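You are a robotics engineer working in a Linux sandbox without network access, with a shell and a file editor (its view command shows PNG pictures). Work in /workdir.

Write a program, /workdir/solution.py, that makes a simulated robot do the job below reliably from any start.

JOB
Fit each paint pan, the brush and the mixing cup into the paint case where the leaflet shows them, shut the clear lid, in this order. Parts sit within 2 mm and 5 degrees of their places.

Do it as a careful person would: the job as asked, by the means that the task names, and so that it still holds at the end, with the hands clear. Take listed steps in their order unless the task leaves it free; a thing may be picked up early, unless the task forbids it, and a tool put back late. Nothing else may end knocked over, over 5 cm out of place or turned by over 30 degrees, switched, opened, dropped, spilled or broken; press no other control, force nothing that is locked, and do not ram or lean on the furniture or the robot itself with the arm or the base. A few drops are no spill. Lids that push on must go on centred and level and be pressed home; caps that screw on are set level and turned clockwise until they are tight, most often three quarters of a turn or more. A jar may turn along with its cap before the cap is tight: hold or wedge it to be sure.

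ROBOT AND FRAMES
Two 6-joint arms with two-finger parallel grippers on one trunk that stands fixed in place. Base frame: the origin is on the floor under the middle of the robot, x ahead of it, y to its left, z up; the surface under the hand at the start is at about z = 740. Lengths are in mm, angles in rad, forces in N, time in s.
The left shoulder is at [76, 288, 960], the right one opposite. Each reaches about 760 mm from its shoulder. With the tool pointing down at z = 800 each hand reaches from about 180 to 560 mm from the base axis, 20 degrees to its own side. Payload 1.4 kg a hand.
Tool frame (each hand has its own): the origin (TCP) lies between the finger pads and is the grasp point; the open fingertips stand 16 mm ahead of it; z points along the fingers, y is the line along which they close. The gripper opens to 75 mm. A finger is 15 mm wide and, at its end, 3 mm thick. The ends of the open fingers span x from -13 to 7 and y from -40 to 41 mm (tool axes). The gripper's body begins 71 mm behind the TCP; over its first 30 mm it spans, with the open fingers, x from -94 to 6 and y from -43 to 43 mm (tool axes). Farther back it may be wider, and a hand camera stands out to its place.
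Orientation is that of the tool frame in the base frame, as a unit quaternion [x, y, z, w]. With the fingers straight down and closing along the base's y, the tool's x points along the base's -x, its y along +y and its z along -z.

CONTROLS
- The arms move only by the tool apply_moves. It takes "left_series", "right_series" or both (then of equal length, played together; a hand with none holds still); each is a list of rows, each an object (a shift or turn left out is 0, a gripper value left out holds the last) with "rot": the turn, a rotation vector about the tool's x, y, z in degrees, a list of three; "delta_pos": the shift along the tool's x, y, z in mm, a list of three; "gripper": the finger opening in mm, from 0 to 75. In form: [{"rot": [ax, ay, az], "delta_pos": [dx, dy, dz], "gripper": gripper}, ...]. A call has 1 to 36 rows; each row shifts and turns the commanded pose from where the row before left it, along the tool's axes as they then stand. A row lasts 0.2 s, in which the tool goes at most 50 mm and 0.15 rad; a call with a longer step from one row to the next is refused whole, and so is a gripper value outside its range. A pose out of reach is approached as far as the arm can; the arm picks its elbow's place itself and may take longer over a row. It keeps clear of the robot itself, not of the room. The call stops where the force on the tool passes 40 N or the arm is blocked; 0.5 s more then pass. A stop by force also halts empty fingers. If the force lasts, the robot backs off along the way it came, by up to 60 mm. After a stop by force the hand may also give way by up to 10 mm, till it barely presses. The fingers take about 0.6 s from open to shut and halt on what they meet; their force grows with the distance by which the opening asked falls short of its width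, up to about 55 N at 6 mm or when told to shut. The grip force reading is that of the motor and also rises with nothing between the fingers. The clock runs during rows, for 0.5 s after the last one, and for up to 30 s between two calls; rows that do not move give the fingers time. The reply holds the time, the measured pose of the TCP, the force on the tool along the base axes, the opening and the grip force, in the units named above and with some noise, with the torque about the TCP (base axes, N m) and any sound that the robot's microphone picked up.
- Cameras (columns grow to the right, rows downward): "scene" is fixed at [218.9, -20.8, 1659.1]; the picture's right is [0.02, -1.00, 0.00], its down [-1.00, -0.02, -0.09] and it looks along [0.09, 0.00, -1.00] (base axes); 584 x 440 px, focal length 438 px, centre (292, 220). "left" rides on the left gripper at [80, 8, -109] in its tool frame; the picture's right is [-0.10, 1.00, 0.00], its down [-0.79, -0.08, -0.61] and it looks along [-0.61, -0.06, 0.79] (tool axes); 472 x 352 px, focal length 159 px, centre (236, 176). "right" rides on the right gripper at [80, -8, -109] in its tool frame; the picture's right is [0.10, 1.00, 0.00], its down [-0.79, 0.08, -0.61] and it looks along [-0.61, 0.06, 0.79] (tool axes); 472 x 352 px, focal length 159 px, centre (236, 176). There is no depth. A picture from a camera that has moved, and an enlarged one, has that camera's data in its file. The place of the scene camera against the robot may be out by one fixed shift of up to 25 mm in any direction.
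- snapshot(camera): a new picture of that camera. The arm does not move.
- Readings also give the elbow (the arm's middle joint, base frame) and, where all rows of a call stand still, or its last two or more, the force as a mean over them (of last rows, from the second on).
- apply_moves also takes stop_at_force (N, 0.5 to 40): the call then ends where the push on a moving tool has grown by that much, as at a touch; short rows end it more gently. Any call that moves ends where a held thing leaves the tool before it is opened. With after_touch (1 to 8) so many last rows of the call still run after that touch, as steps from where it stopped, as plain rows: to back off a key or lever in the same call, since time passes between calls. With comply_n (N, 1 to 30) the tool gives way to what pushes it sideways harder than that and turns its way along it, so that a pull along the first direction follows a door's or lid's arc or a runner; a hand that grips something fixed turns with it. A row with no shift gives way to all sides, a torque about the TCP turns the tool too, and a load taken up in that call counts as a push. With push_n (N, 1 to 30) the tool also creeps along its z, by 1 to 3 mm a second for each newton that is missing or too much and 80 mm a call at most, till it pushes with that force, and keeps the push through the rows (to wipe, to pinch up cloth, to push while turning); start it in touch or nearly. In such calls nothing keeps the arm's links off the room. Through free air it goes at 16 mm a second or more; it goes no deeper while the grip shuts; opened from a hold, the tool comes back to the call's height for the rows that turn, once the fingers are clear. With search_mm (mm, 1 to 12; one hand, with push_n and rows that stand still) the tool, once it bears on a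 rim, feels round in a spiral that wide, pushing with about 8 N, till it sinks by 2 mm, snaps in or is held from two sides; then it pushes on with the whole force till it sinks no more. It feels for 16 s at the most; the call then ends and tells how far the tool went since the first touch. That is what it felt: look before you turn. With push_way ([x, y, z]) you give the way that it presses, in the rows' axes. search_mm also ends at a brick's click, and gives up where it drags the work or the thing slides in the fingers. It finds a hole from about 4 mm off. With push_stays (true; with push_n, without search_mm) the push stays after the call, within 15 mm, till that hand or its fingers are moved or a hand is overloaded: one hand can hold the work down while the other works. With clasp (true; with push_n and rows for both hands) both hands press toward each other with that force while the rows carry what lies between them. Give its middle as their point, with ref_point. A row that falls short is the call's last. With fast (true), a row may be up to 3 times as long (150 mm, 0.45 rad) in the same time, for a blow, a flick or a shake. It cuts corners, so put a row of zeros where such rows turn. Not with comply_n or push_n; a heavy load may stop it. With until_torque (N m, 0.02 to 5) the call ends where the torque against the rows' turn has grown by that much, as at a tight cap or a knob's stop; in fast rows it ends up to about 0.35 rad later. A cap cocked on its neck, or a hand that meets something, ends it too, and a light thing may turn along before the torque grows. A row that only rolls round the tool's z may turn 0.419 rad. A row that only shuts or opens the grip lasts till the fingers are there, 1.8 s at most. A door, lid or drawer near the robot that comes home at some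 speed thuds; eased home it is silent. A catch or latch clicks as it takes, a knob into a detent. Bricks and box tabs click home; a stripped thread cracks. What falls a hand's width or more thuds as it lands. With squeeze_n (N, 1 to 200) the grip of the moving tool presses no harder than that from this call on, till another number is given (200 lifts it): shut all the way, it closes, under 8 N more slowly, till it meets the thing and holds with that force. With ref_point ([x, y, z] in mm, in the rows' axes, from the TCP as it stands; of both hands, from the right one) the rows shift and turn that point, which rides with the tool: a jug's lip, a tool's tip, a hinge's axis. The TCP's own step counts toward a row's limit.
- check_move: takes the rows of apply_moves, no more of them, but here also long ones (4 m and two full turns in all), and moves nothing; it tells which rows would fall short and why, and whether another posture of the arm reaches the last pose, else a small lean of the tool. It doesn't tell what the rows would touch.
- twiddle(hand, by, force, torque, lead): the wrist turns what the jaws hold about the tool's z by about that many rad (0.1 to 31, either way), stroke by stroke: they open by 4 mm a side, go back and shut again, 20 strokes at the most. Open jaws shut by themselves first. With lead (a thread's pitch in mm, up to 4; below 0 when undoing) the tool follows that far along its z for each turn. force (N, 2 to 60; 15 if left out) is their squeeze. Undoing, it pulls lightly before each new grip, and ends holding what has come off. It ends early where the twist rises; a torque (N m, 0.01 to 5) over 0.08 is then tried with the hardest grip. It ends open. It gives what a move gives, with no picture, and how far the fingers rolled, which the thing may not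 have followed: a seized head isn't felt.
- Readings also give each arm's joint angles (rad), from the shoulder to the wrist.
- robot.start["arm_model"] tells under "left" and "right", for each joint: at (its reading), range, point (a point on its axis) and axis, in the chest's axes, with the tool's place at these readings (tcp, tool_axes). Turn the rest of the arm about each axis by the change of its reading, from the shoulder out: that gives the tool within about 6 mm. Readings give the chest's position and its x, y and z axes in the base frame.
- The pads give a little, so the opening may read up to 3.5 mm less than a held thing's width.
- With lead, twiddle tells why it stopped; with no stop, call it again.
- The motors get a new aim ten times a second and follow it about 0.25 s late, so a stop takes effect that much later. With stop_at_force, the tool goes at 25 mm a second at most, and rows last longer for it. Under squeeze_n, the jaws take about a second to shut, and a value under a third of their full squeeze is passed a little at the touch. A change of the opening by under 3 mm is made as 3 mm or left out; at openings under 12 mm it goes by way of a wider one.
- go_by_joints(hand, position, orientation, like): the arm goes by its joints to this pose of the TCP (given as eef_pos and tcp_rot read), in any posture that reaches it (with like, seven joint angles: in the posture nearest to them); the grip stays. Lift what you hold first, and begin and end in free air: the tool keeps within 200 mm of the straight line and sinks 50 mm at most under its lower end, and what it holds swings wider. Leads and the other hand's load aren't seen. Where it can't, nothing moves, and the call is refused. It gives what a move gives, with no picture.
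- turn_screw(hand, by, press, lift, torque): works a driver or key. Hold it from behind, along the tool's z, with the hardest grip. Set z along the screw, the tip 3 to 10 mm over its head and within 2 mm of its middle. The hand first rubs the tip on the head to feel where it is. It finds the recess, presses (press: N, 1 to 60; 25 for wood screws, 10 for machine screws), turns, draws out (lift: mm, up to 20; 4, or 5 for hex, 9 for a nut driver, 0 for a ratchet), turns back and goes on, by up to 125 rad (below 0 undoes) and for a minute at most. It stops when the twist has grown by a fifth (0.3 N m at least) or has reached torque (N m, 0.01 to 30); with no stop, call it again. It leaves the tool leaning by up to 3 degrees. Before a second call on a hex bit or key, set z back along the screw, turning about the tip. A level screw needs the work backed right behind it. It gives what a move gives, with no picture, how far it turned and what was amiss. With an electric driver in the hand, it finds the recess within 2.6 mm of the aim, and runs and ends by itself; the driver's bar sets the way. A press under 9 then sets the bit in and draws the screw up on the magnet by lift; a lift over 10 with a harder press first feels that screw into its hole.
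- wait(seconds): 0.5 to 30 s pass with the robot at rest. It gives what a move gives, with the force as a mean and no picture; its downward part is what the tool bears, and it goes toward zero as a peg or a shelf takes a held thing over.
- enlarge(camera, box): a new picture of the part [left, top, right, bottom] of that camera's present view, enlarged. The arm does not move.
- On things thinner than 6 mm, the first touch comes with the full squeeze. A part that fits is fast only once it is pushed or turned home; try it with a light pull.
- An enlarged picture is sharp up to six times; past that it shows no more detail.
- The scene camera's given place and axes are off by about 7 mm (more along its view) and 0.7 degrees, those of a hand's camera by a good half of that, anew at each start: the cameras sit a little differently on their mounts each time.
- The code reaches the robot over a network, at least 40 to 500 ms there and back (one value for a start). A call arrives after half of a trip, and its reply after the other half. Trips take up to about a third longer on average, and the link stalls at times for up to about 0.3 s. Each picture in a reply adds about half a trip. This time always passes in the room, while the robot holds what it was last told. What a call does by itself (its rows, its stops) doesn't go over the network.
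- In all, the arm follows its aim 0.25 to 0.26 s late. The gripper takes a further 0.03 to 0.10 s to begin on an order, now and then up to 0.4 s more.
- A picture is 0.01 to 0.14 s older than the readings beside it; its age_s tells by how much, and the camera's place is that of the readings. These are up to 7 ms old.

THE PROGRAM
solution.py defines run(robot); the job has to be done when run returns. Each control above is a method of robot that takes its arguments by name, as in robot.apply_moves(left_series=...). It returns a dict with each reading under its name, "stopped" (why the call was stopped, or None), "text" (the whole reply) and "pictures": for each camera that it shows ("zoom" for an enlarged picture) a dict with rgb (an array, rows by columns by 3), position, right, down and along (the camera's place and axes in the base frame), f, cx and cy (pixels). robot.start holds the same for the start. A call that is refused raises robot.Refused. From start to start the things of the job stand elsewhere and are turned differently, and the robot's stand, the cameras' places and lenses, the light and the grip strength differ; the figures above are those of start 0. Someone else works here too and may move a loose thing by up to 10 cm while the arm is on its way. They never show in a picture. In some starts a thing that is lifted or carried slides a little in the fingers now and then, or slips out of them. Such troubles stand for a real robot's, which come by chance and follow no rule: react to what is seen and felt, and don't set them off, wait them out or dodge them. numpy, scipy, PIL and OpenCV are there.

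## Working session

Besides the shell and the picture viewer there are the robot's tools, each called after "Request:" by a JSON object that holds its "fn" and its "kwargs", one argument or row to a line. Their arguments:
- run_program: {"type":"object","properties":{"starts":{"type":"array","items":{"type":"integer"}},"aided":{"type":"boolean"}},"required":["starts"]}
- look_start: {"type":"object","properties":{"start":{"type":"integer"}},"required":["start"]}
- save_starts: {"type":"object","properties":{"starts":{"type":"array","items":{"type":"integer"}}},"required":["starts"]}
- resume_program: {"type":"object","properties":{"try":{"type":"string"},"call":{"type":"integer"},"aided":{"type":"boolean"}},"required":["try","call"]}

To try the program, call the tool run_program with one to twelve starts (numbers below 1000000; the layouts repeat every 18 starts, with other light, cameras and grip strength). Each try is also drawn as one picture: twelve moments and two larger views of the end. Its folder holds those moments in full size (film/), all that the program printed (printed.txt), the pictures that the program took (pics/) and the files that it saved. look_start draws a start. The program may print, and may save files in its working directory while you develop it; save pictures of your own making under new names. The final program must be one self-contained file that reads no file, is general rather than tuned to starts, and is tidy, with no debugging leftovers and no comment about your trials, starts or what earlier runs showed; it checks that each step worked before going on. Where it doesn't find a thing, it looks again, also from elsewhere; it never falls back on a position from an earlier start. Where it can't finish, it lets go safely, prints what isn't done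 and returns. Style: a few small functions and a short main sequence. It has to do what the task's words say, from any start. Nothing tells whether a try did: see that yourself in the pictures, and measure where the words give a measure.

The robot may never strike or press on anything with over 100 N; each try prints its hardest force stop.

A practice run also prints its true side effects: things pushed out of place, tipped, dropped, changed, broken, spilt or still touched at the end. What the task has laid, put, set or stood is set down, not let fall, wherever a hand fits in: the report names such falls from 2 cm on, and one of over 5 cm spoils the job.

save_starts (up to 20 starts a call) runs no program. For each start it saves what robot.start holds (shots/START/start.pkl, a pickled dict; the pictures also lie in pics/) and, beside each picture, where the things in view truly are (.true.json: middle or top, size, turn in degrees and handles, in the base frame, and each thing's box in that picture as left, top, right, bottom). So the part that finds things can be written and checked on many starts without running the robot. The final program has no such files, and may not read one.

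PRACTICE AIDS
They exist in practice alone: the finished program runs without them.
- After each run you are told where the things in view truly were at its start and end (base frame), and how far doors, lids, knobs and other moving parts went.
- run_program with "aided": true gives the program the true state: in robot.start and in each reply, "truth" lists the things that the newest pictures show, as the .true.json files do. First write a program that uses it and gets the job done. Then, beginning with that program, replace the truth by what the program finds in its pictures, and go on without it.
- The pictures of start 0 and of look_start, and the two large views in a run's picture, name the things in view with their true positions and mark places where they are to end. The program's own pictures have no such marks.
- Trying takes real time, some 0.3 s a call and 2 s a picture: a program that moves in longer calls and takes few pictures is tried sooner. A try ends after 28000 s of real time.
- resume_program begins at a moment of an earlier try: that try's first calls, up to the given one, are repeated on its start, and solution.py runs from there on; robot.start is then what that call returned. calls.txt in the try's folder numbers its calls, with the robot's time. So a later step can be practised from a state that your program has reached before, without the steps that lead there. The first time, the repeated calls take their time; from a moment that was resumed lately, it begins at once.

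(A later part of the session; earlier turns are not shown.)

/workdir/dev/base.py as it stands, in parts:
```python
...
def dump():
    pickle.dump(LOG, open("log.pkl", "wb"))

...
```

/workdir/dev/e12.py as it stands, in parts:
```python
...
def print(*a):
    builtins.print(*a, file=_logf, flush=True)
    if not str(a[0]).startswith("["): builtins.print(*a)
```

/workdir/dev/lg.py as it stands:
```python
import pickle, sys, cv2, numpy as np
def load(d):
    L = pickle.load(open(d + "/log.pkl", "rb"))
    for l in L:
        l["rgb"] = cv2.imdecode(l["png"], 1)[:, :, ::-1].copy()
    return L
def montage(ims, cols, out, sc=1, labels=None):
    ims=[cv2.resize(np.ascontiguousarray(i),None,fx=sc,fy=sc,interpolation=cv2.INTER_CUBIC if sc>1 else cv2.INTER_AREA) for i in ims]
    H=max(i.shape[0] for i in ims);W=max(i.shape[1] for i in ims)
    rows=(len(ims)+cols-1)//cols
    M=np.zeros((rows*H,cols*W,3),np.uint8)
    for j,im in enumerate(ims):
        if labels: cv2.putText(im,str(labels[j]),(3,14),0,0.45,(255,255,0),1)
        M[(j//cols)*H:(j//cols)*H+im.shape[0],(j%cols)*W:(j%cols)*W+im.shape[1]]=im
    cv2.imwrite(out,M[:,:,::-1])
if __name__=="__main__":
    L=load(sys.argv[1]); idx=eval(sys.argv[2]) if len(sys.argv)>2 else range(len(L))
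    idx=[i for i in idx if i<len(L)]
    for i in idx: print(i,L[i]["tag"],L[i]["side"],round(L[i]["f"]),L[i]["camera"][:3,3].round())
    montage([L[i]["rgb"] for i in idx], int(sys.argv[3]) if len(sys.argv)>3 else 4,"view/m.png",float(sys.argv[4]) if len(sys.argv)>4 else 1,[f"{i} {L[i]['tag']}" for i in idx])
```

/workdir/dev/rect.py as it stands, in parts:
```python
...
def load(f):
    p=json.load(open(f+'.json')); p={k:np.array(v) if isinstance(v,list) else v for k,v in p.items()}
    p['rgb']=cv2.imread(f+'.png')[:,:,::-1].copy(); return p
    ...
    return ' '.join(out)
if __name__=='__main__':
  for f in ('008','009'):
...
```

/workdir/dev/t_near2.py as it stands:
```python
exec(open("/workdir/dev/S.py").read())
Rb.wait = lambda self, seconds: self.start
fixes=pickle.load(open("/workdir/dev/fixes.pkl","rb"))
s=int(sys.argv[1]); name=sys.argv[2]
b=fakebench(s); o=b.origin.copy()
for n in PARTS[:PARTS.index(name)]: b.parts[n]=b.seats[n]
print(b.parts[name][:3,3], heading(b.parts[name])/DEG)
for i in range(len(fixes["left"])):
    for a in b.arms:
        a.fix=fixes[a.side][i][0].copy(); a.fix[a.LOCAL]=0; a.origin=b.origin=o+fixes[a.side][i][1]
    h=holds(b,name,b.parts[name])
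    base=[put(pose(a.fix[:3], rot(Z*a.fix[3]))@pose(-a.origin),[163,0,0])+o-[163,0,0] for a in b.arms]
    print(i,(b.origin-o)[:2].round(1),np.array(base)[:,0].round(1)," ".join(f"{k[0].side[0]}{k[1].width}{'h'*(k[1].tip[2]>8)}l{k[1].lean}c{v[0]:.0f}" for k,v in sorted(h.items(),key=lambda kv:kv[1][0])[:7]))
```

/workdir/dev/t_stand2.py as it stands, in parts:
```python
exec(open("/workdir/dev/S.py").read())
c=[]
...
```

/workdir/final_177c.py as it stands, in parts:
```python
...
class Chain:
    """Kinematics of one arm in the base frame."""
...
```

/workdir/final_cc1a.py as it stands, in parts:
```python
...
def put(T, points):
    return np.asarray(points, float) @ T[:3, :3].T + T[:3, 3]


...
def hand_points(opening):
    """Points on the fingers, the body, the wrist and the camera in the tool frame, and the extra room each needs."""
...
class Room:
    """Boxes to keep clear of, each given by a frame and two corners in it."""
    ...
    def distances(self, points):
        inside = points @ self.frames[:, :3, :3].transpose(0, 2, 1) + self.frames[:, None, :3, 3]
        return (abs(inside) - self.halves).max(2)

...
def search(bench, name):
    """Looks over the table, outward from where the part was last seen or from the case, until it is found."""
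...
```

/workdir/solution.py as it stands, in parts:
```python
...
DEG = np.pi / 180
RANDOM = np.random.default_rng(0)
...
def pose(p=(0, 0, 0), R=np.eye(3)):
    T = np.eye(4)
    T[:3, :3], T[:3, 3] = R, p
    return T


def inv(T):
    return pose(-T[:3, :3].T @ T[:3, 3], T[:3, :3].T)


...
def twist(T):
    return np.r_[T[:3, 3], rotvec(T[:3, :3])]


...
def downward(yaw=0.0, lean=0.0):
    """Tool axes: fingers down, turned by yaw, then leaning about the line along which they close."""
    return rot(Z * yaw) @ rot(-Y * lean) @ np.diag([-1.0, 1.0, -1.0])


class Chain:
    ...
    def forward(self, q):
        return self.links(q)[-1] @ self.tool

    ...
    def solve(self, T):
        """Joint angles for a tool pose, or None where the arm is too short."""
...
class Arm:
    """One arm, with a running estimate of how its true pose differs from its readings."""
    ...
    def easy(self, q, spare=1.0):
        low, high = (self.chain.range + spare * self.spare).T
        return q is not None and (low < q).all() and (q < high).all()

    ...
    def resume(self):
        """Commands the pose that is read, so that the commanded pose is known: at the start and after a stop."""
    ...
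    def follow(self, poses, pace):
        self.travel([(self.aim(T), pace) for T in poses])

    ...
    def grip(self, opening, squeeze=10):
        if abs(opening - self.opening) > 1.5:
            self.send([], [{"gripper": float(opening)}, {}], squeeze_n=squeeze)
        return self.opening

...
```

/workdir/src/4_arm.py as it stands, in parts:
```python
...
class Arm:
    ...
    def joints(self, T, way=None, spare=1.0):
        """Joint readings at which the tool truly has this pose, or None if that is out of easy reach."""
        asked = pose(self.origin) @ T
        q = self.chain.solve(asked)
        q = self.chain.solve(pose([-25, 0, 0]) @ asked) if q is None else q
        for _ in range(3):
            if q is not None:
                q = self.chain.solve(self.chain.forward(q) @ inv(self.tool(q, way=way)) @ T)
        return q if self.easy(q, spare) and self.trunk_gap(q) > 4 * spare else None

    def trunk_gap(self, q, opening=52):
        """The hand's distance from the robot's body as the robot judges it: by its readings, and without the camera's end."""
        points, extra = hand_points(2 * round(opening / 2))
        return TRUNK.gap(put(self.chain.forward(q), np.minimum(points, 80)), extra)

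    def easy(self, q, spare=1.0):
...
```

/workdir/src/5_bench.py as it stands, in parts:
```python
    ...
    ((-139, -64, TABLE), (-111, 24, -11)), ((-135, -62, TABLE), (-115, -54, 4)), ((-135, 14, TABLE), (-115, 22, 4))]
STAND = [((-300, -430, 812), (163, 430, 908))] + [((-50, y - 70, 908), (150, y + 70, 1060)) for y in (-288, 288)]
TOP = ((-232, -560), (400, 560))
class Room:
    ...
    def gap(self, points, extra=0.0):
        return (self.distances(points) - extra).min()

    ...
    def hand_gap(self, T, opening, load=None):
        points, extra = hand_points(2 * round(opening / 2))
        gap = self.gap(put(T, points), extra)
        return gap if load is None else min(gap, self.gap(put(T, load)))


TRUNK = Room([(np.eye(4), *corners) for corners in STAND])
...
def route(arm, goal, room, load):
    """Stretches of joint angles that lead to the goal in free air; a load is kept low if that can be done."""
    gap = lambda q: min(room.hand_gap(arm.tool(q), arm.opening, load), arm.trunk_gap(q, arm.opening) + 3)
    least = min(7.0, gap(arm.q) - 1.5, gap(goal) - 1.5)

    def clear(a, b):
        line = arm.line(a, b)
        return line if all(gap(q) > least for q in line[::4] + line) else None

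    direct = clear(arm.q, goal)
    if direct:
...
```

View /workdir/view/m.png

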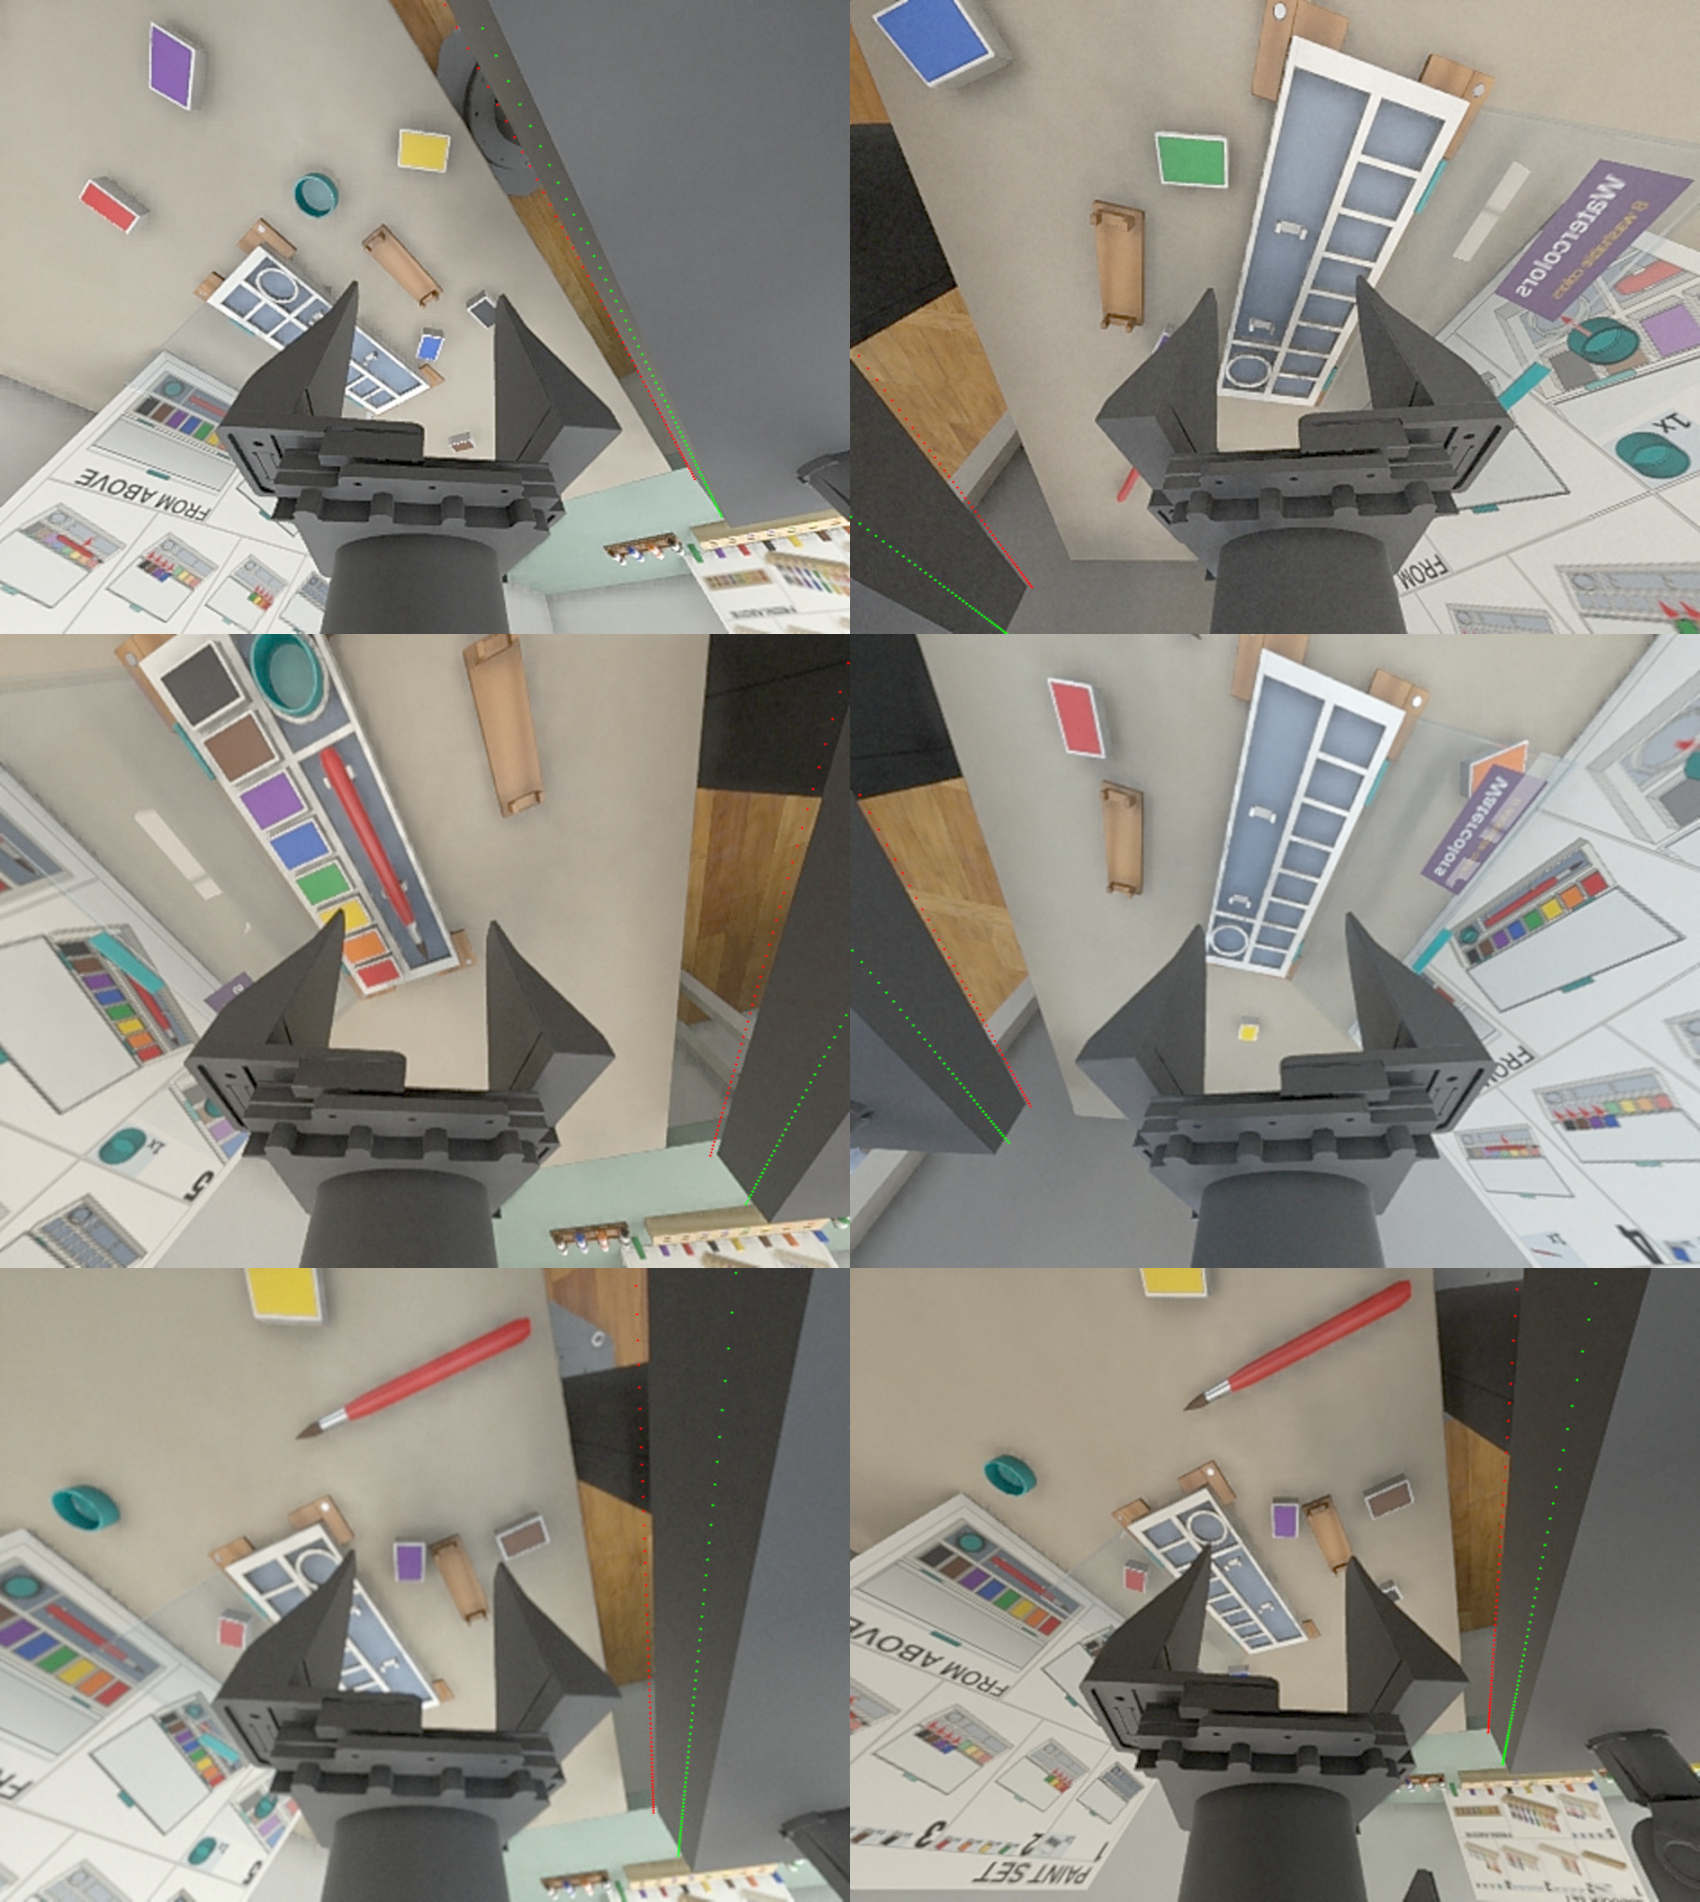

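```bash
cd /workdir && cat > dev/p_body2.py <<'E'

import pickle, re
def run(robot):
    out = []
    for side in ("left", "right"):
        arm = Arm(robot, side, np.zeros(3)); arm.resume()
        arm.follow([pose([300, 400 * arm.sign, 980], downward())], 30)
    for side, opening in itertools.product(("left", "right"), (44, 75)):
        arm = Arm(robot, side, np.zeros(3)); arm.resume(); n = 0; arm.grip(opening)
        while n < (220 if opening < 50 else 100):
            y, z = RANDOM.uniform(-250, 420) * arm.sign, RANDOM.choice([762, 762, 762, 780, 800, 830, 870, 920])
            R = downward(RANDOM.uniform(-np.pi, np.pi), RANDOM.uniform(-40, 45) * DEG)
            qs = [arm.chain.solve(pose([x, y, z], R)) for x in (400, 300, 200)]
            if not all(arm.easy(q) for q in qs): continue
            poses = [arm.chain.forward(arm.q + (qs[0] - arm.q) * s) for s in (.2, .4, .6, .8, 1)]
            poses += [pose([x, y, z], R) for x in np.linspace(350, 170, 31)]
            rows, C = [], arm.command
            for T in poses:
                s = twist(inv(C) @ T); C = T
                rows.append({"delta_pos": s[:3].tolist(), "rot": (s[3:] / DEG).tolist()})
            out.append((side, opening, poses, robot.check_move(**{side + "_series": rows})["text"])); n += 1
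    pickle.dump(out, open("body.pkl", "wb"))
    for o in out[:4]: print(o[3][:400])
E
cat src/[0-9]_*.py dev/p_body2.py > solution.py
```

```text
(no output)
```

Request:
{"fn": "run_program", "kwargs": {
  "starts": [127],
  "aided": true
}}

```text
start 127: the program ran to its end; ended at 251 s after 658 calls; force stops 0; side effects: none; picture: runs/046_start127/film.png
truly, at the start (base frame, mm): red paint pan middle [436.0, -264.0, 747.0], turned 178.0 degrees; orange paint pan middle [519.0, 155.0, 747.0], turned -94.0 degrees; yellow paint pan middle [213.0, -135.0, 747.0], turned 44.0 degrees; green paint pan middle [531.0, 86.0, 747.0], turned -81.0 degrees; blue paint pan middle [329.0, 19.0, 747.0], turned -52.0 degrees; purple paint pan middle [309.0, -270.0, 747.0], turned -70.0 degrees; brown paint pan middle [418.0, 214.0, 747.0], turned -103.0 degrees; black paint pan middle [254.0, 18.0, 747.0], turned 4.0 degrees; paint brush middle [430.0, -372.0, 746.0], turned 175.0 degrees; mixing cup middle [300.0, -165.0, 748.0], turned -140.0 degrees; clear lid middle [501.0, -50.0, 787.0], turned to 130.0 degrees (shut 0.0, open 130.0); paint case middle [415.0, -50.0, 749.0], turned -90.0 degrees; leaflet middle [680.0, 42.0, 873.0], turned -91.0 degrees
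truly, at the end (base frame, mm): red paint pan middle [436.0, -264.0, 747.0], turned 178.0 degrees; orange paint pan middle [519.0, 155.0, 747.0], turned -94.0 degrees; yellow paint pan middle [213.0, -135.0, 747.0], turned 44.0 degrees; green paint pan middle [531.0, 86.0, 747.0], turned -81.0 degrees; blue paint pan middle [329.0, 19.0, 747.0], turned -52.0 degrees; purple paint pan middle [309.0, -270.0, 747.0], turned -70.0 degrees; brown paint pan middle [418.0, 214.0, 747.0], turned -103.0 degrees; black paint pan middle [254.0, 18.0, 747.0], turned 4.0 degrees; paint brush middle [430.0, -372.0, 746.0], turned 175.0 degrees; mixing cup middle [300.0, -165.0, 748.0], turned -140.0 degrees; clear lid middle [501.0, -50.0, 787.0], turned to 130.0 degrees (shut 0.0, open 130.0); paint case middle [415.0, -50.0, 749.0], turned -90.0 degrees
truly, parts that move: clear lid turns from 0 (shut) to 130 (open) degrees: 130 at the start, 130 to 130 on the way, 130 at the end
every row is in reach
left hand would fall short: row 35, 36 (row 35: the arm would meet the robot's body; short by 5.0 mm and 0.0 rad; no clear posture reaches the last pose from here)
every row is in reach
left hand would fall short: row 34, 35, 36 (row 34: the arm would meet the robot's body; short by 4.0 mm and 0.0 rad; no clear posture reaches the last pose from here; it does with the tool turned by [0.07, 0.489, 0.192] rad about the base axes)
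```

```bash
cd /workdir && cp final_cc1a.py solution.py && cat > dev/t_body6.py <<'E'
exec(open("/workdir/dev/S.py").read())
import re, collections
O=pickle.load(open("/workdir/runs/046_start127/body.pkl","rb"))
rows=[];free=[]
for side,op,poses,t in O:
    m=re.search(r"\(row (\d+): the arm would meet the robot's body; short by ([\d.]+) mm and ([\d.]+) rad",t)
    if m and int(m[1])>6: rows.append((side,op,pose([float(m[2]),0,0])@poses[int(m[1])-1],float(m[2])))
    elif "every row" in t: free.append((side,op,poses[-1],0))
print(len(rows),len(free),np.percentile([r[3] for r in rows],[0,50,90,100]))
def test(boxes,show=0):
    room=Room([(np.eye(4),*b) for b in boxes])
    for op in (44,75):
        pts,extra=hand_points(2*round(op/2))
        G={"finger":pts[:,2]>-60,"body":(pts[:,2]<-60)&(pts[:,2]>-100),"camera":(pts[:,2]<-100)&(pts[:,0]>9),"wrist":(pts[:,2]<-100)&(pts[:,0]<9)}
        R=[r for r in rows if r[1]==op]
        D=np.array([[(room.distances(put(r[2],pts)).min(0)-extra)[g].min() for g in G.values()] for r in R])
        for i,n in enumerate(G):
            k=D.argmin(1)==i
            if k.any(): print(op,n,k.sum(),np.percentile(D[k,i],[0,5,25,50,75,90,95,100]).round(1))
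        for j in np.argsort(-D.min(1))[:show]:
            T=R[j][2]; d=room.distances(put(T,pts)).min(0)-extra
            print("   ",D[j].round(),R[j][0],T[:3,3].round(),pts[d.argmin()].round(),put(T,pts[d.argmin()]).round())
if __name__=="__main__":
  for top in (858,864):
    print(top); test([((-300,-450,790),(163,450,top))]+[((-50,y-70,top),(150,y+70,1060)) for y in (-288,288)],8*(top==864))
E
python dev/t_body6.py
```

```text
583 57 [3. 6. 8. 9.]
858
44 finger 80 [-4.3 -2.3  0.   0.9  1.9  2.6  3.1  4.7]
44 body 175 [-34.4 -18.2  -8.   -3.1  -0.8   0.5   0.8   2.6]
44 camera 137 [-60.  -52.5 -33.7 -18.8 -12.   -6.   -2.5   1.7]
44 wrist 6 [-32.1 -28.9 -16.4  -7.3  -4.7  -2.2  -1.4  -0.5]
75 finger 47 [-5.2 -2.1 -0.6  0.3  0.9  1.3  2.2  4.1]
75 body 78 [-35.8 -33.  -13.   -6.   -2.3  -0.1   0.5   0.8]
75 camera 58 [-56.1 -50.3 -28.  -16.9  -9.7  -4.7  -3.9  -2. ]
75 wrist 2 [-39.9 -38.8 -34.3 -28.7 -23.1 -19.7 -18.6 -17.5]
864
44 finger 76 [-6.3 -4.3 -1.7 -0.6  0.8  1.4  1.8  3.1]
44 body 175 [-34.4 -18.2  -8.2  -3.5  -1.5  -0.    0.6   2.6]
44 camera 141 [-60.  -51.2 -33.4 -19.5 -13.   -8.   -4.3  -1.1]
44 wrist 6 [-32.1 -28.9 -16.6  -7.5  -4.7  -2.2  -1.4  -0.5]
    [ 3. 22. 11. 73.] left [188. 389. 830.] [  6. -26.  16.] [166. 371. 818.]
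    [  3.  55. 118.  99.] right [183. -40. 870.] [  6. -26.  16.] [166. -61. 856.]
    [ 6.  3. 17. 37.] left [203. 265. 762.] [  7. -46. -62.] [169. 221. 816.]
    [ 2. 22. 76. 68.] left [184.  37. 830.] [ 6. 26. 16.] [165.  57. 815.]
    [ 2.  3. 25.  9.] right [ 203. -207.  830.] [  6.  39. -44.] [ 168. -241.  863.]
    [ 2.  5. 14. 49.] left [175.  43. 762.] [  6.  34. -24.] [165.  76. 787.]
    [ 2.  7. 19. 64.] right [176. -48. 762.] [  6. -37. -34.] [167. -87. 793.]
    [ 2.  2. 19. 54.] left [185. -86. 762.] [  6.  37. -34.] [167. -52. 795.]
75 finger 45 [-6.  -3.6 -2.7 -1.4 -0.5  0.6  0.9  1.4]
75 body 76 [-35.8 -33.1 -13.7  -6.1  -2.8  -0.8  -0.1   0.7]
75 camera 62 [-56.1 -48.9 -27.4 -17.3  -9.7  -5.8  -3.5  -2. ]
75 wrist 2 [-39.9 -38.8 -34.3 -28.7 -23.1 -19.7 -18.6 -17.5]
    [ 1. 21. 19. 67.] left [187. 394. 830.] [  6. -42.  16.] [164. 358. 816.]
    [ 1. 15. 73. 82.] left [205.  96. 830.] [ 6. 42. 16.] [164. 113. 822.]
    [ 1.  2. 17. 61.] right [191.  24. 762.] [  6. -53. -34.] [166. -23. 796.]
    [  1.  64.  82. 117.] right [207. -13. 870.] [-9. 43.  6.] [163.  -8. 865.]
    [ 1.  4. 46. 43.] left [179.  81. 800.] [  6. -43.   6.] [164.  40. 795.]
    [ 4.  1.  6. 53.] left [215.  33. 762.] [  7. -62. -62.] [167.  -7. 824.]
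    [ 2.  1. 19. 61.] right [ 203. -416.  762.] [  7.  62. -62.] [ 167. -360.  820.]
    [ 0.  1. 12. 50.] right [ 184. -125.  762.] [  6.  53. -34.] [165. -76. 797.]
```

```bash
cd /workdir && cat > dev/t_body7.py <<'E'
__name__="x"
exec(open("/workdir/dev/t_body6.py").read())
st=pickle.load(open("/workdir/shots/127/start.pkl","rb")); print(Chain(st["arm_model"]["left"],st["chest position"]).point[:2])
test([((-300,-450,790),(163,450,860))],14)
print("with mounts"); test([((-300,-450,790),(163,450,860))]+[((-50,y-50,860),(115,y+50,1000)) for y in (-288,288)],5)
E
python dev/t_body7.py
```

```text
583 57 [3. 6. 8. 9.]
[[ 59.9 300.1 919.1]
 [ 73.7 285.6 960. ]]
44 finger 145 [-4.3 -2.3 -0.1  0.7  1.8 11.7 42.9 84.5]
44 body 172 [-23.1 -15.8  -5.9  -2.8  -0.6   0.4   0.8  35.6]
44 camera 79 [-32.1 -28.5 -19.4 -15.6  -8.   -3.2  15.7  64.3]
44 wrist 2 [-7.9 -7.9 -7.7 -7.5 -7.3 -7.2 -7.2 -7.1]
    [ 84. 107.  96. 161.] left [271. 287. 920.] [  6. -22. -34.] [246. 267. 947.]
    [ 70.  98.  64. 149.] right [ 260. -406.  920.] [ 105.  -24. -105.] [ 115. -366.  929.]
    [ 51.  64.  77. 119.] right [ 242. -222.  870.] [  6.  39. -44.] [ 217. -187.  911.]
    [ 47. 114. 127. 169.] left [221. 223. 920.] [  6. -26.  12.] [209. 200. 907.]
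    [ 46. 117. 145. 171.] right [ 216. -314.  920.] [  6. -26.  16.] [ 209. -339.  903.]
    [ 44. 118. 159. 170.] left [192. 314. 920.] [  6. -22.  16.] [184. 292. 904.]
    [ 44.  99.  67. 150.] right [ 176. -162.  920.] [  6. -22.  16.] [ 199. -164.  904.]
    [ 43. 101.  75. 154.] right [ 186. -333.  920.] [  6. -22.  16.] [ 204. -347.  903.]
    [ 52.  56.  43. 111.] left [259. 301. 870.] [ 105.  -24. -105.] [114. 307. 908.]
    [ 43. 114. 129. 169.] right [ 174. -292.  920.] [  6. -22.  16.] [ 152. -294.  903.]
    [ 43. 108.  99. 162.] left [184. 279. 920.] [  6. -22.  16.] [165. 268. 903.]
    [ 43. 111. 114. 166.] left [175. 283. 920.] [  6. -22.  16.] [153. 284. 903.]
    [ 43.  78. 171. 136.] right [ 191. -228.  920.] [ -7. -22.  16.] [ 169. -226.  903.]
    [48. 44. 41. 79.] right [ 242. -261.  830.] [ 105.  -24. -105.] [ 122. -311.  906.]
75 finger 76 [-3.5 -2.7 -0.6  0.4  1.3 23.5 42.8 64.7]
75 body 70 [-25.3 -17.1  -7.6  -3.4  -1.2  -0.1   0.4  25.4]
75 camera 39 [-30.2 -20.3 -16.9 -11.4  -4.5  -2.   -0.8  31.2]
    [ 65. 111. 113. 166.] right [ 240. -242.  920.] [ 6. 45. -7.] [ 228. -197.  924.]
    [ 44. 114. 163. 167.] right [ 174. -309.  920.] [-7. 38. 16.] [ 147. -282.  904.]
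    [ 43. 107. 167. 161.] right [ 178. -256.  920.] [ -7. -38.  16.] [ 144. -275.  903.]
    [ 43.  48. 160. 107.] left [192. 196. 920.] [-7. 38. 16.] [154. 190. 903.]
    [ 43. 111. 113. 166.] left [194. 330. 920.] [  6. -38.  16.] [164. 307. 903.]
    [ 43.  53. 162. 112.] left [174. 357. 920.] [ -7. -38.  16.] [137. 350. 903.]
    [ 43.  67. 168. 126.] left [176. 336. 920.] [ -7. -38.  16.] [141. 323. 903.]
    [ 42.  53.  31. 106.] right [ 246. -369.  870.] [ 105.  -24. -105.] [  98. -372.  896.]
    [31. 32. 46. 61.] right [ 206. -303.  800.] [ 6. 42. 16.] [ 194. -263.  785.]
    [29. 25. 45. 80.] right [ 236. -312.  830.] [  7. -62. -62.] [ 192. -360.  889.]
    [20. 18. 40. 50.] left [206. 292. 800.] [  7. -62. -62.] [185. 234. 862.]
    [16. 29. 78. 75.] left [194. 356. 830.] [ 6. 42. 16.] [179. 396. 815.]
    [ 14.  66.  89. 120.] right [ 193. -195.  870.] [ 6. 44.  0.] [ 177. -154.  869.]
    [11. 48. 15. 99.] right [ 209. -311.  870.] [  6. -45.  -7.] [ 172. -339.  871.]
with mounts
44 finger 117 [-4.3 -2.3 -0.2  0.5  1.4  2.2  2.4  4.7]
44 body 169 [-23.1 -15.8  -6.2  -2.8  -0.5   0.5   0.9   9.1]
44 camera 110 [-35.1 -28.4 -20.1 -15.8  -8.6  -4.3  -2.1  19.2]
44 wrist 2 [-7.9 -7.9 -7.7 -7.5 -7.3 -7.2 -7.2 -7.1]
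    [44. 60. 19. 83.] left [192. 314. 920.] [ 105.  -24. -105.] [  85.  299. 1024.]
    [14.  9. 44. 34.] left [175. 283. 920.] [-73. -46. -62.] [ 128.  239. 1005.]
    [14.  7. 52. 27.] right [ 191. -228.  920.] [-89. -46. -95.] [ 127. -336.  978.]
    [46. 72.  5. 86.] right [ 216. -314.  920.] [ 105.  -24. -105.] [  96. -326. 1010.]
    [11.  5. 29. 33.] right [ 174. -292.  920.] [  7. -46. -95.] [ 123. -269. 1010.]
75 finger 61 [-3.5 -2.8 -0.7  0.1  1.   1.3  1.6  2.1]
75 body 71 [-25.3 -17.   -7.5  -3.4  -0.9   0.1   0.9   7.4]
75 camera 53 [-30.2 -26.5 -17.9 -12.9  -4.7  -3.3  -1.5   2. ]
    [11.  7. 40. 58.] left [176. 336. 920.] [  7. -62. -62.] [126. 294. 979.]
    [ 7.  3. 23. 52.] right [ 174. -309.  920.] [  7.  62. -62.] [ 121. -276.  982.]
    [ 6.  3. 41. 48.] left [174. 357. 920.] [  7. -62. -62.] [121. 315. 976.]
    [ 2.  4. 93. 48.] right [242.  50. 780.] [-84.  58. -54.] [166.  68. 865.]
    [ 2. 19.  2. 59.] left [202. 302. 870.] [  88.   24. -105.] [122. 232. 960.]
```

```bash
cd /workdir && python - <<'E'
def sub(f,a,b):
    s=open(f).read(); assert s.count(a)==1,(f,a,s.count(a)); open(f,"w").write(s.replace(a,b))
f="src/5_bench.py"
sub(f,"STAND = [((-300, -430, 812), (163, 430, 908))] + [((-50, y - 70, 908), (150, y + 70, 1060)) for y in (-288, 288)]",
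"STAND = [((-300, -450, 790), (165, 450, 864))] + [((-50, y - 62, 864), (126, y + 62, 1060)) for y in (-300, 300)]")
sub(f,"arm.trunk_gap(q, arm.opening) + 3)","arm.trunk_gap(q, arm.opening) + 4)")
f="src/4_arm.py"
sub(f,'''        """The hand's distance from the robot's body as the robot judges it: by its readings, and without the camera's end."""
        points, extra = hand_points(2 * round(opening / 2))
        return TRUNK.gap(put(self.chain.forward(q), np.minimum(points, 80)), extra)
''','''        """The hand's distance from the robot's body as the robot judges it, by its readings."""
        return TRUNK.hand_gap(self.chain.forward(q), opening)
''')
sub(f,"self.trunk_gap(q) > 4 * spare","self.trunk_gap(q) > 10 * spare - 5")
E
(OMP_NUM_THREADS=1 python dev/t_near2.py 1 yellow > /tmp/a.txt &  OMP_NUM_THREADS=1 python dev/t_near2.py 8 brown > /tmp/b.txt; wait); cat /tmp/a.txt; sed -n '1~3p' /tmp/b.txt
python - <<'E'
exec(open("/workdir/dev/S.py").read())
T=pose([223.5,-134.7,779.1],Rotation.from_quat([0.866,0.353,-0.32,0.148]).as_matrix())
print([TRUNK.hand_gap(T,o) for o in (48,52,75)])
E
```

```text
[-202.  -85.  -16.] 44.0
0 [-2.6 -5. ] [0.3 5.6] r36l-12c3 r36l-12c3 r24l-12c4 r36l-22c4 r36l-22c4 r24l-22c4 l36l-12c5
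1 [  2.  -12.1] [16.5 12. ] r24l-12c4 r36l-22c4 r36l-22c4 r24l-22c5 r36hl-12c6 l36l-22c6 l36l-22c6
2 [ -1.2 -17.2] [  8.8 -12.1] r36l-12c3 r36l-12c3 r24l-12c4 r24l-22c4 r36l-22c4 r36l-22c4 l36l-12c5
3 [6.7 6.6] [-10.2   3. ] r36l-12c3 r36l-12c3 r24l-12c4 r36l-22c4 r36l-22c4 r24l-22c4 l36l-12c5
4 [  2.  -12.1] [ 5.8 10.8] r24l-12c4 r36l-22c4 r36l-22c4 r24l-22c5 l36l-12c6 l36l-12c6 r36hl-12c6
5 [  2.  -12.1] [13.2 10.7] r24l-12c4 r24l-22c5 l36l-12c6 l36l-12c6 l36l-22c6 l36l-22c6 r24l-30c6
6 [ 8.2 -7.7] [10.6 -7.3] r36l-12c3 r36l-12c3 r24l-12c4 r24l-22c4 r36l-22c4 r36l-22c4 l36l-12c5
7 [  3.  -11.8] [13.5  4. ] r36l-12c3 r36l-12c3 r24l-12c4 r36l-22c4 r36l-22c4 r24l-22c4 l36l-22c6
8 [5.7 7. ] [-6.8 -4.9] r36l-12c3 r36l-12c3 r24l-12c4 r24l-22c4 r36l-22c4 r36l-22c4 l36l-12c6
9 [-3.7  2.2] [-9.8  9.2] r36l-12c3 r36l-12c3 r24l-12c4 r36l-22c4 r36l-22c4 r24l-22c4 l36l-12c5
10 [-2.4  6.1] [-11.5   4.1] r36l-12c3 r36l-12c3 r24l-12c4 r36l-22c4 r36l-22c4 r24l-22c4 l36l-12c5
11 [ -1.9 -13.1] [6.4 8.3] r36l-12c3 r36l-12c3 r24l-12c4 r36l-22c4 r36l-22c4 r24l-22c4 r36hl-12c6
12 [-10.4  10.8] [-14.   -0.5] r24l-12c4 r36l-12c4 r36l-12c4 r36l-22c4 r36l-22c4 r24l-22c4 l36l-22c6
13 [-5.1  0.6] [ 5.8 -0.6] r36l-12c3 r36l-12c3 r24l-12c4 r36l-22c4 r36l-22c4 r24l-22c4 l36l-12c6
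14 [ 3.6 -9.4] [-2.9 -6.2] r36l-12c3 r36l-12c3 r24l-12c4 r36l-22c4 r36l-22c4 r24l-22c4 l36l-12c5
15 [-2.1  9. ] [-0.1 -0.8] r36l-12c3 r36l-12c3 r24l-12c4 r36l-22c4 r36l-22c4 r24l-22c4 l36l-12c5
16 [-16.8  17.5] [ 4.6 -1.7] r24l-22c4 r36l-22c5 r36l-22c5 r24l-30c6 l36l-22c6 l36l-22c6 r24l-12c7
17 [-1.6 15. ] [5.9 4.2] r36l-12c3 r36l-12c3 r24l-12c4 r36l-22c4 r36l-22c4 r24l-22c4 r36hl-12c6
18 [-5.   0.9] [-5.4  8.3] r36l-12c3 r36l-12c3 r24l-12c4 r36l-22c4 r36l-22c4 r24l-22c4 l36l-12c5
19 [6.2 2.4] [ 3.8 -2. ] r36l-12c3 r36l-12c3 r24l-12c4 r36l-22c4 r36l-22c4 r24l-22c4 l36l-12c6
20 [17.1 -7.5] [  5.5 -12.9] r36l-12c3 r36l-12c3 r24l-12c4 r24l-22c4 r36l-22c4 r36l-22c4 l36l-12c5
21 [-0.5 -6.6] [0.3 5.8] r36l-12c3 r36l-12c3 r24l-12c4 r36l-22c4 r36l-22c4 r24l-22c4 l36l-12c5
22 [ -2.5 -10.4] [  6.6 -11.4] r36l-12c3 r36l-12c3 r24l-12c4 r24l-22c4 r36l-22c4 r36l-22c4 l36l-12c5
23 [-19.1 -19. ] [8.3 6.4] r24l-22c4 r36l-22c5 r36l-22c5 r24l-30c6 l36l-22c7 l36l-22c7 r24hl-22c7
24 [-2.1  9. ] [-0.8 -1. ] r36l-12c3 r36l-12c3 r24l-12c4 r36l-22c4 r36l-22c4 r24l-22c4 l36l-12c5
25 [-11.9  13.1] [-13.8  -0.3] r24l-12c4 r36l-12c4 r36l-12c4 r36l-22c4 r36l-22c4 r24l-22c4 l36l-22c6
26 [-3.7  1.2] [ 5.8 -0.6] r36l-12c3 r36l-12c3 r24l-12c4 r36l-22c4 r36l-22c4 r24l-22c4 l36l-12c6
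27 [ 0.4 -8.5] [ 1.9 -5.2] r36l-12c3 r36l-12c3 r24l-12c4 r36l-22c4 r36l-22c4 r24l-22c4 l36l-12c5
28 [-1.6  9.3] [-10.5  10.2] r36l-12c3 r36l-12c3 r24l-12c4 r36l-22c4 r36l-22c4 r24l-22c4 l36l-12c5
29 [-9.7 -2.1] [ 5.4 -1.7] r36l-12c4 r36l-12c4 r24l-12c4 r36l-22c4 r36l-22c4 r24l-22c4 l36l-22c6
30 [ 4.5 -4.9] [-1.9  3.9] r36l-12c3 r36l-12c3 r24l-12c4 r36l-22c4 r36l-22c4 r24l-22c4 l36l-12c5
31 [ -3.8 -13.5] [7.  7.9] r36l-12c3 r36l-12c3 r24l-12c4 r36l-22c4 r36l-22c4 r24l-22c4 r36hl-12c6
32 [-5.3  5.8] [6.2 0.1] r36l-12c3 r36l-12c3 r24l-12c4 r36l-22c4 r36l-22c4 r24l-22c4 l36l-12c6
33 [ 1. 19.] [ 2.3 -9. ] r36l-12c3 r36l-12c3 r24l-12c4 r24l-22c4 r36l-22c5 r36l-22c5 l36l-12c6
[-205.  170.  -16.] -40.0
2 [ -1.2 -17.2] [  9.2 -11.4] l36l-22c4 l36l-22c4 l24l-22c5 l36l-30c5 l36l-30c5 l24l-30c5 l24l-36c5
5 [  2.  -12.1] [14.2 11.7] l36l-22c4 l36l-22c4 l24l-22c5 l36l-30c5 l36l-30c5 l24l-30c5 l24l-36c5
8 [5.7 7. ] [-7.  -5.4] l36l-12c4 l36l-12c4 l24l-12c4 l36l-22c4 l36l-22c4 l24l-22c4 l24l-30c5
11 [ -1.9 -13.1] [7.3 9.5] l24l-12c4 l36l-22c4 l36l-22c4 l24l-22c4 l36l-30c5 l36l-30c5 l24l-30c5
14 [ 3.6 -9.4] [-2.6 -6.2] l36l-12c4 l36l-12c4 l24l-12c4 l36l-22c4 l36l-22c4 l24l-22c4 l24l-30c5
17 [-1.6 15. ] [5.1 2.8] l24l-12c4 l36l-22c4 l36l-22c4 l24l-22c4 l36l-30c5 l36l-30c5 l24l-30c5
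20 [17.1 -7.5] [  5.1 -12. ] l24l-12c4 l36l-22c4 l36l-22c4 l24l-22c4 l36l-30c5 l36l-30c5 l24l-30c5
23 [-19.1 -19. ] [10.  7.] l24l-30c5 l24l-36c6 l36l-22c6 l36l-22c6 l24l-22c6 l36l-30c7 l36l-30c7
26 [-3.7  1.2] [ 6.7 -0.7] l24l-12c4 l36l-22c4 l36l-22c4 l24l-22c4 l24l-30c5 l36l-30c5 l36l-30c5
29 [-9.7 -2.1] [ 5.9 -2.2] l36l-22c4 l36l-22c4 l24l-22c4 l36l-30c5 l36l-30c5 l24l-30c5 l24l-36c5
32 [-5.3  5.8] [ 6.8 -0.4] l24l-12c4 l36l-22c4 l36l-22c4 l24l-22c4 l24l-30c5 l36l-30c5 l36l-30c5
[np.float64(6.526539124981136), np.float64(5.90980663900102), np.float64(-2.573179618456165)]
```

```bash
cd /workdir && python - <<'E'
exec(open("/workdir/dev/S.py").read())
st=pickle.load(open("/workdir/shots/127/start.pkl","rb"))
C={s:Chain(st["arm_model"][s],st["chest position"]) for s in ("left","right")}
for x in pickle.load(open("runs/044_start127/sends.pkl","rb")):
    c=C[x["side"]]; g=[TRUNK.hand_gap(c.forward(x[k]),48) for k in ("goal","cmd","q")]
    if min(g)<25: print(x["t"],x["side"],x["tag"],np.round(g,1),((x["q"]-x["goal"])/DEG).round(1))
D=[]
for f in sorted(glob.glob("/workdir/runs/0[2-4]*/sends.pkl"))[-40:]:
    for x in pickle.load(open(f,"rb")):
        if x["cmd"] is None: continue
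        c=C[x["side"]]; g=[TRUNK.hand_gap(c.forward(x[k]),48) for k in ("goal","cmd")]
        if g[0]<60: D.append(g[1]-g[0])
print(len(D),np.percentile(D,[0,1,5,25,50,75,95,100]))
E
```

```text
Traceback (most recent call last):
  File "<stdin>", line 4, in <module>
FileNotFoundError: [Errno 2] No such file or directory: 'runs/044_start127/sends.pkl'
```

```bash
cd /workdir && ls runs/04[2-4]_start127; python - <<'E'
exec(open("/workdir/dev/S.py").read())
st=pickle.load(open("/workdir/shots/127/start.pkl","rb"))
C={s:Chain(st["arm_model"][s],st["chest position"]) for s in ("left","right")}
D=[]
for f in sorted(glob.glob("/workdir/runs/0[2-4]*/sends.pkl"))[-40:]:
    for x in pickle.load(open(f,"rb")):
        if x["cmd"] is None: continue
        c=C[x["side"]]; g=[TRUNK.hand_gap(c.forward(x[k]),48) for k in ("goal","cmd")]
        if g[0]<60: D.append(g[1]-g[0])
        if g[1]<4: print(f[14:26],x["t"],x["side"],x["tag"],np.round(g,1),((x["q"]-x["goal"])/DEG).round(1))
print(len(D),np.percentile(D,[0,1,5,25,50,75,95,100]))
E
grep -n -i "body\|short" runs/042_start127/calls.txt | head; cat runs/044_start127/printed.txt | cut -c1-600 | head -20
```

```text
runs/042_start127:
calls.txt
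film
film.png
pics
printed.txt
solution.py

runs/044_start127:
calls.txt
film
film.png
printed.txt
solution.py
026_start31/ 757.8 left carry/set_down/lower [6.  2.6] [ 0.3 -0.6  0.1  1.   0.5  0.4]
026_start33/ 668.9 right look/go/drive [4.  3.4] [-1.  -0.6 -0.3  0.5 -0.3 -0.5]
026_start34/ 182.5 left carry/pick/lower [4.5 0.9] [ 0.  -0.3 -0.1 -0.1  0.1  0.2]
026_start34/ 187.3 left carry/pick/lower [4.1 0.2] [-0.1 -0.2 -0.3  0.3 -0.1  0.2]
026_start34/ 192.2 left carry/pick/lower [ 4.1 -0.1] [ 0.  -0.2  0.1 -0.3 -0.   0.1]
028_start33/ 682.9 left carry/pick/lower [ -8.6 -16.8] [-0.2 -0.6  1.2 -0.6  0.  -0.7]
028_start33/ 687.6 left carry/pick/lower [ -8.2 -16. ] [-0.2 -0.6  0.9 -0.6 -0.  -0.4]
028_start38/ 644.8 left carry/pick/lower [6.9 1.4] [-0.   0.4 -0.1  0.1 -0.5  0.1]
028_start38/ 650.2 left carry/pick/lower [7.2 2.1] [ 0.1  0.2  0.2 -0.1 -0.4  0.2]
028_start38/ 821.2 left hover/go/drive [ 0.6 -0.8] [-0.2 -0.5 -0.1  0.5  0.2 -0.5]
028_start38/ 826.5 left carry/pick/lower [-2.6 -4.4] [-0.4 -0.3  0.3  0.3 -0.2 -0. ]
028_start38/ 832.3 left carry/pick/lower [-2.2 -3.2] [-0.1 -0.2 -0.1  0.7  0.1  0. ]
028_start38/ 839.2 left carry/pick/follow [0.9 4. ] [ 0.2  0.1 -0.   0.5  0.1  0.2]
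028_start40/ 384.5 left carry/pick/lower [8.9 3.7] [-0.1  0.5  0.1 -0.2 -0.1 -0.2]
028_start40/ 725.7 right carry/pick/lower [6.4 2.5] [ 0.1  0.3  0.1 -0.  -0.2 -0.1]
028_start40/ 730.1 right carry/pick/lower [6.2 2.8] [ 0.1  0.3  0.4 -0.1  0.1  0.1]
028_start40/ 734.5 right carry/pick/lower [6.4 3.8] [-0.   0.   0.1 -0.1 -0.2 -0. ]
028_start44/ 559.0 left carry/pick/lower [7.3 3.7] [-0.1 -0.2  0.3  0.  -0.1  0. ]
029_start59/ 895.4 left recover/set_down/lower [7.2 1.4] [-0.3 -0.6  0.   0.8 -0.1 -0.8]
029_start59/ 1106.8 left recover/set_down/lower [ 3.6 -3. ] [-0.4 -0.6  0.2  1.  -0.2 -0.3]
029_start59/ 1318.1 left recover/set_down/lower [ 5.3 -2.7] [-0.5 -1.1  1.1  0.1 -0.2 -0.6]
029_start59/ 1335.7 left carry/pick/lower [9.  0.7] [-0.4 -0.1  2.  -1.6  0.3 -0.2]
029_start59/ 1341.4 left carry/pick/lower [9.2 0.8] [-0.1 -0.   1.9 -1.3  0.3 -0. ]
029_start59/ 1347.1 left carry/pick/lower [9.1 1.1] [-0.   0.1  0.9 -0.7 -0.1 -0.1]
029_start59/ 1535.7 left recover/set_down/lower [ 3.3 -4.7] [-0.4 -0.9  0.6  0.5 -0.3 -0.2]
029_start66/ 251.7 right hover/go/drive [2.7 2.6] [-0.   0.   0.6 -0.5 -0.2  0.1]
029_start66/ 256.6 right carry/set_down/lower [ 1.  -2.7] [-0.1 -0.3  0.   0.5  0.  -0. ]
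029_start66/ 263.2 right set_down/release/follow [1.3 2.8] [ 0.1 -0.   0.2 -0.  -0.   0.3]
029_start70/ 185.2 left carry/pick/lower [5.6 2.4] [-0.1 -0.2  0.5 -0.4  0.1  0.2]
033_start59/ 332.6 left carry/pick/lower [ 4.6 -0.5] [-0.1  0.2 -0.4  0.1 -0.2  0. ]
033_start85/ 813.1 left carry/set_down/lower [5.1 2. ] [ 0.4 -0.5  0.   0.9  1.1  0.1]
965 [-15.61  -8.87  -7.01  -4.58  -2.3    1.56   7.94  14.95]
t: 289.9
left_eef_pos: [223.5, -134.7, 779.1]
left_tcp_rot: [0.866, 0.353, -0.32, 0.148]
left_wrist_force: [0.6, 0.4, 2.7]
left_torque: [0.06, 0.12, -0.07]
left_opening: 48.4
left_grip_force: 0.1
left_joint angles: [1.054, 0.785, 0.0, 1.625, 0.473, 0.888, -1.22]
left_elbow: [162.0, 119.9, 1147.0]
right_eef_pos: [292.1, -403.0, 981.2]
right_tcp_rot: [-0.017, 1.0, 0.013, 0.005]
right_wrist_force: [6.8, -1.3, 2.2]
right_torque: [-0.1, -0.05, -0.05]
right_opening: 32.3
right_grip_force: 0.0
right_joint angles: [-0.368, 0.082, 0.0, 1.735, 1.325, 1.543, -0.403]
right_elbow: [98.8, -315.1, 1222.9]
left joints allow a turn about the tool's z of: [0.0, -3.316]
chest position: [-0.1, 0.1, 960.0]
chest axes: [[1.0, 0.0, 0.0], [0.0, 1.0, 0.0], [0.0, 0.0, 1.0]]
```

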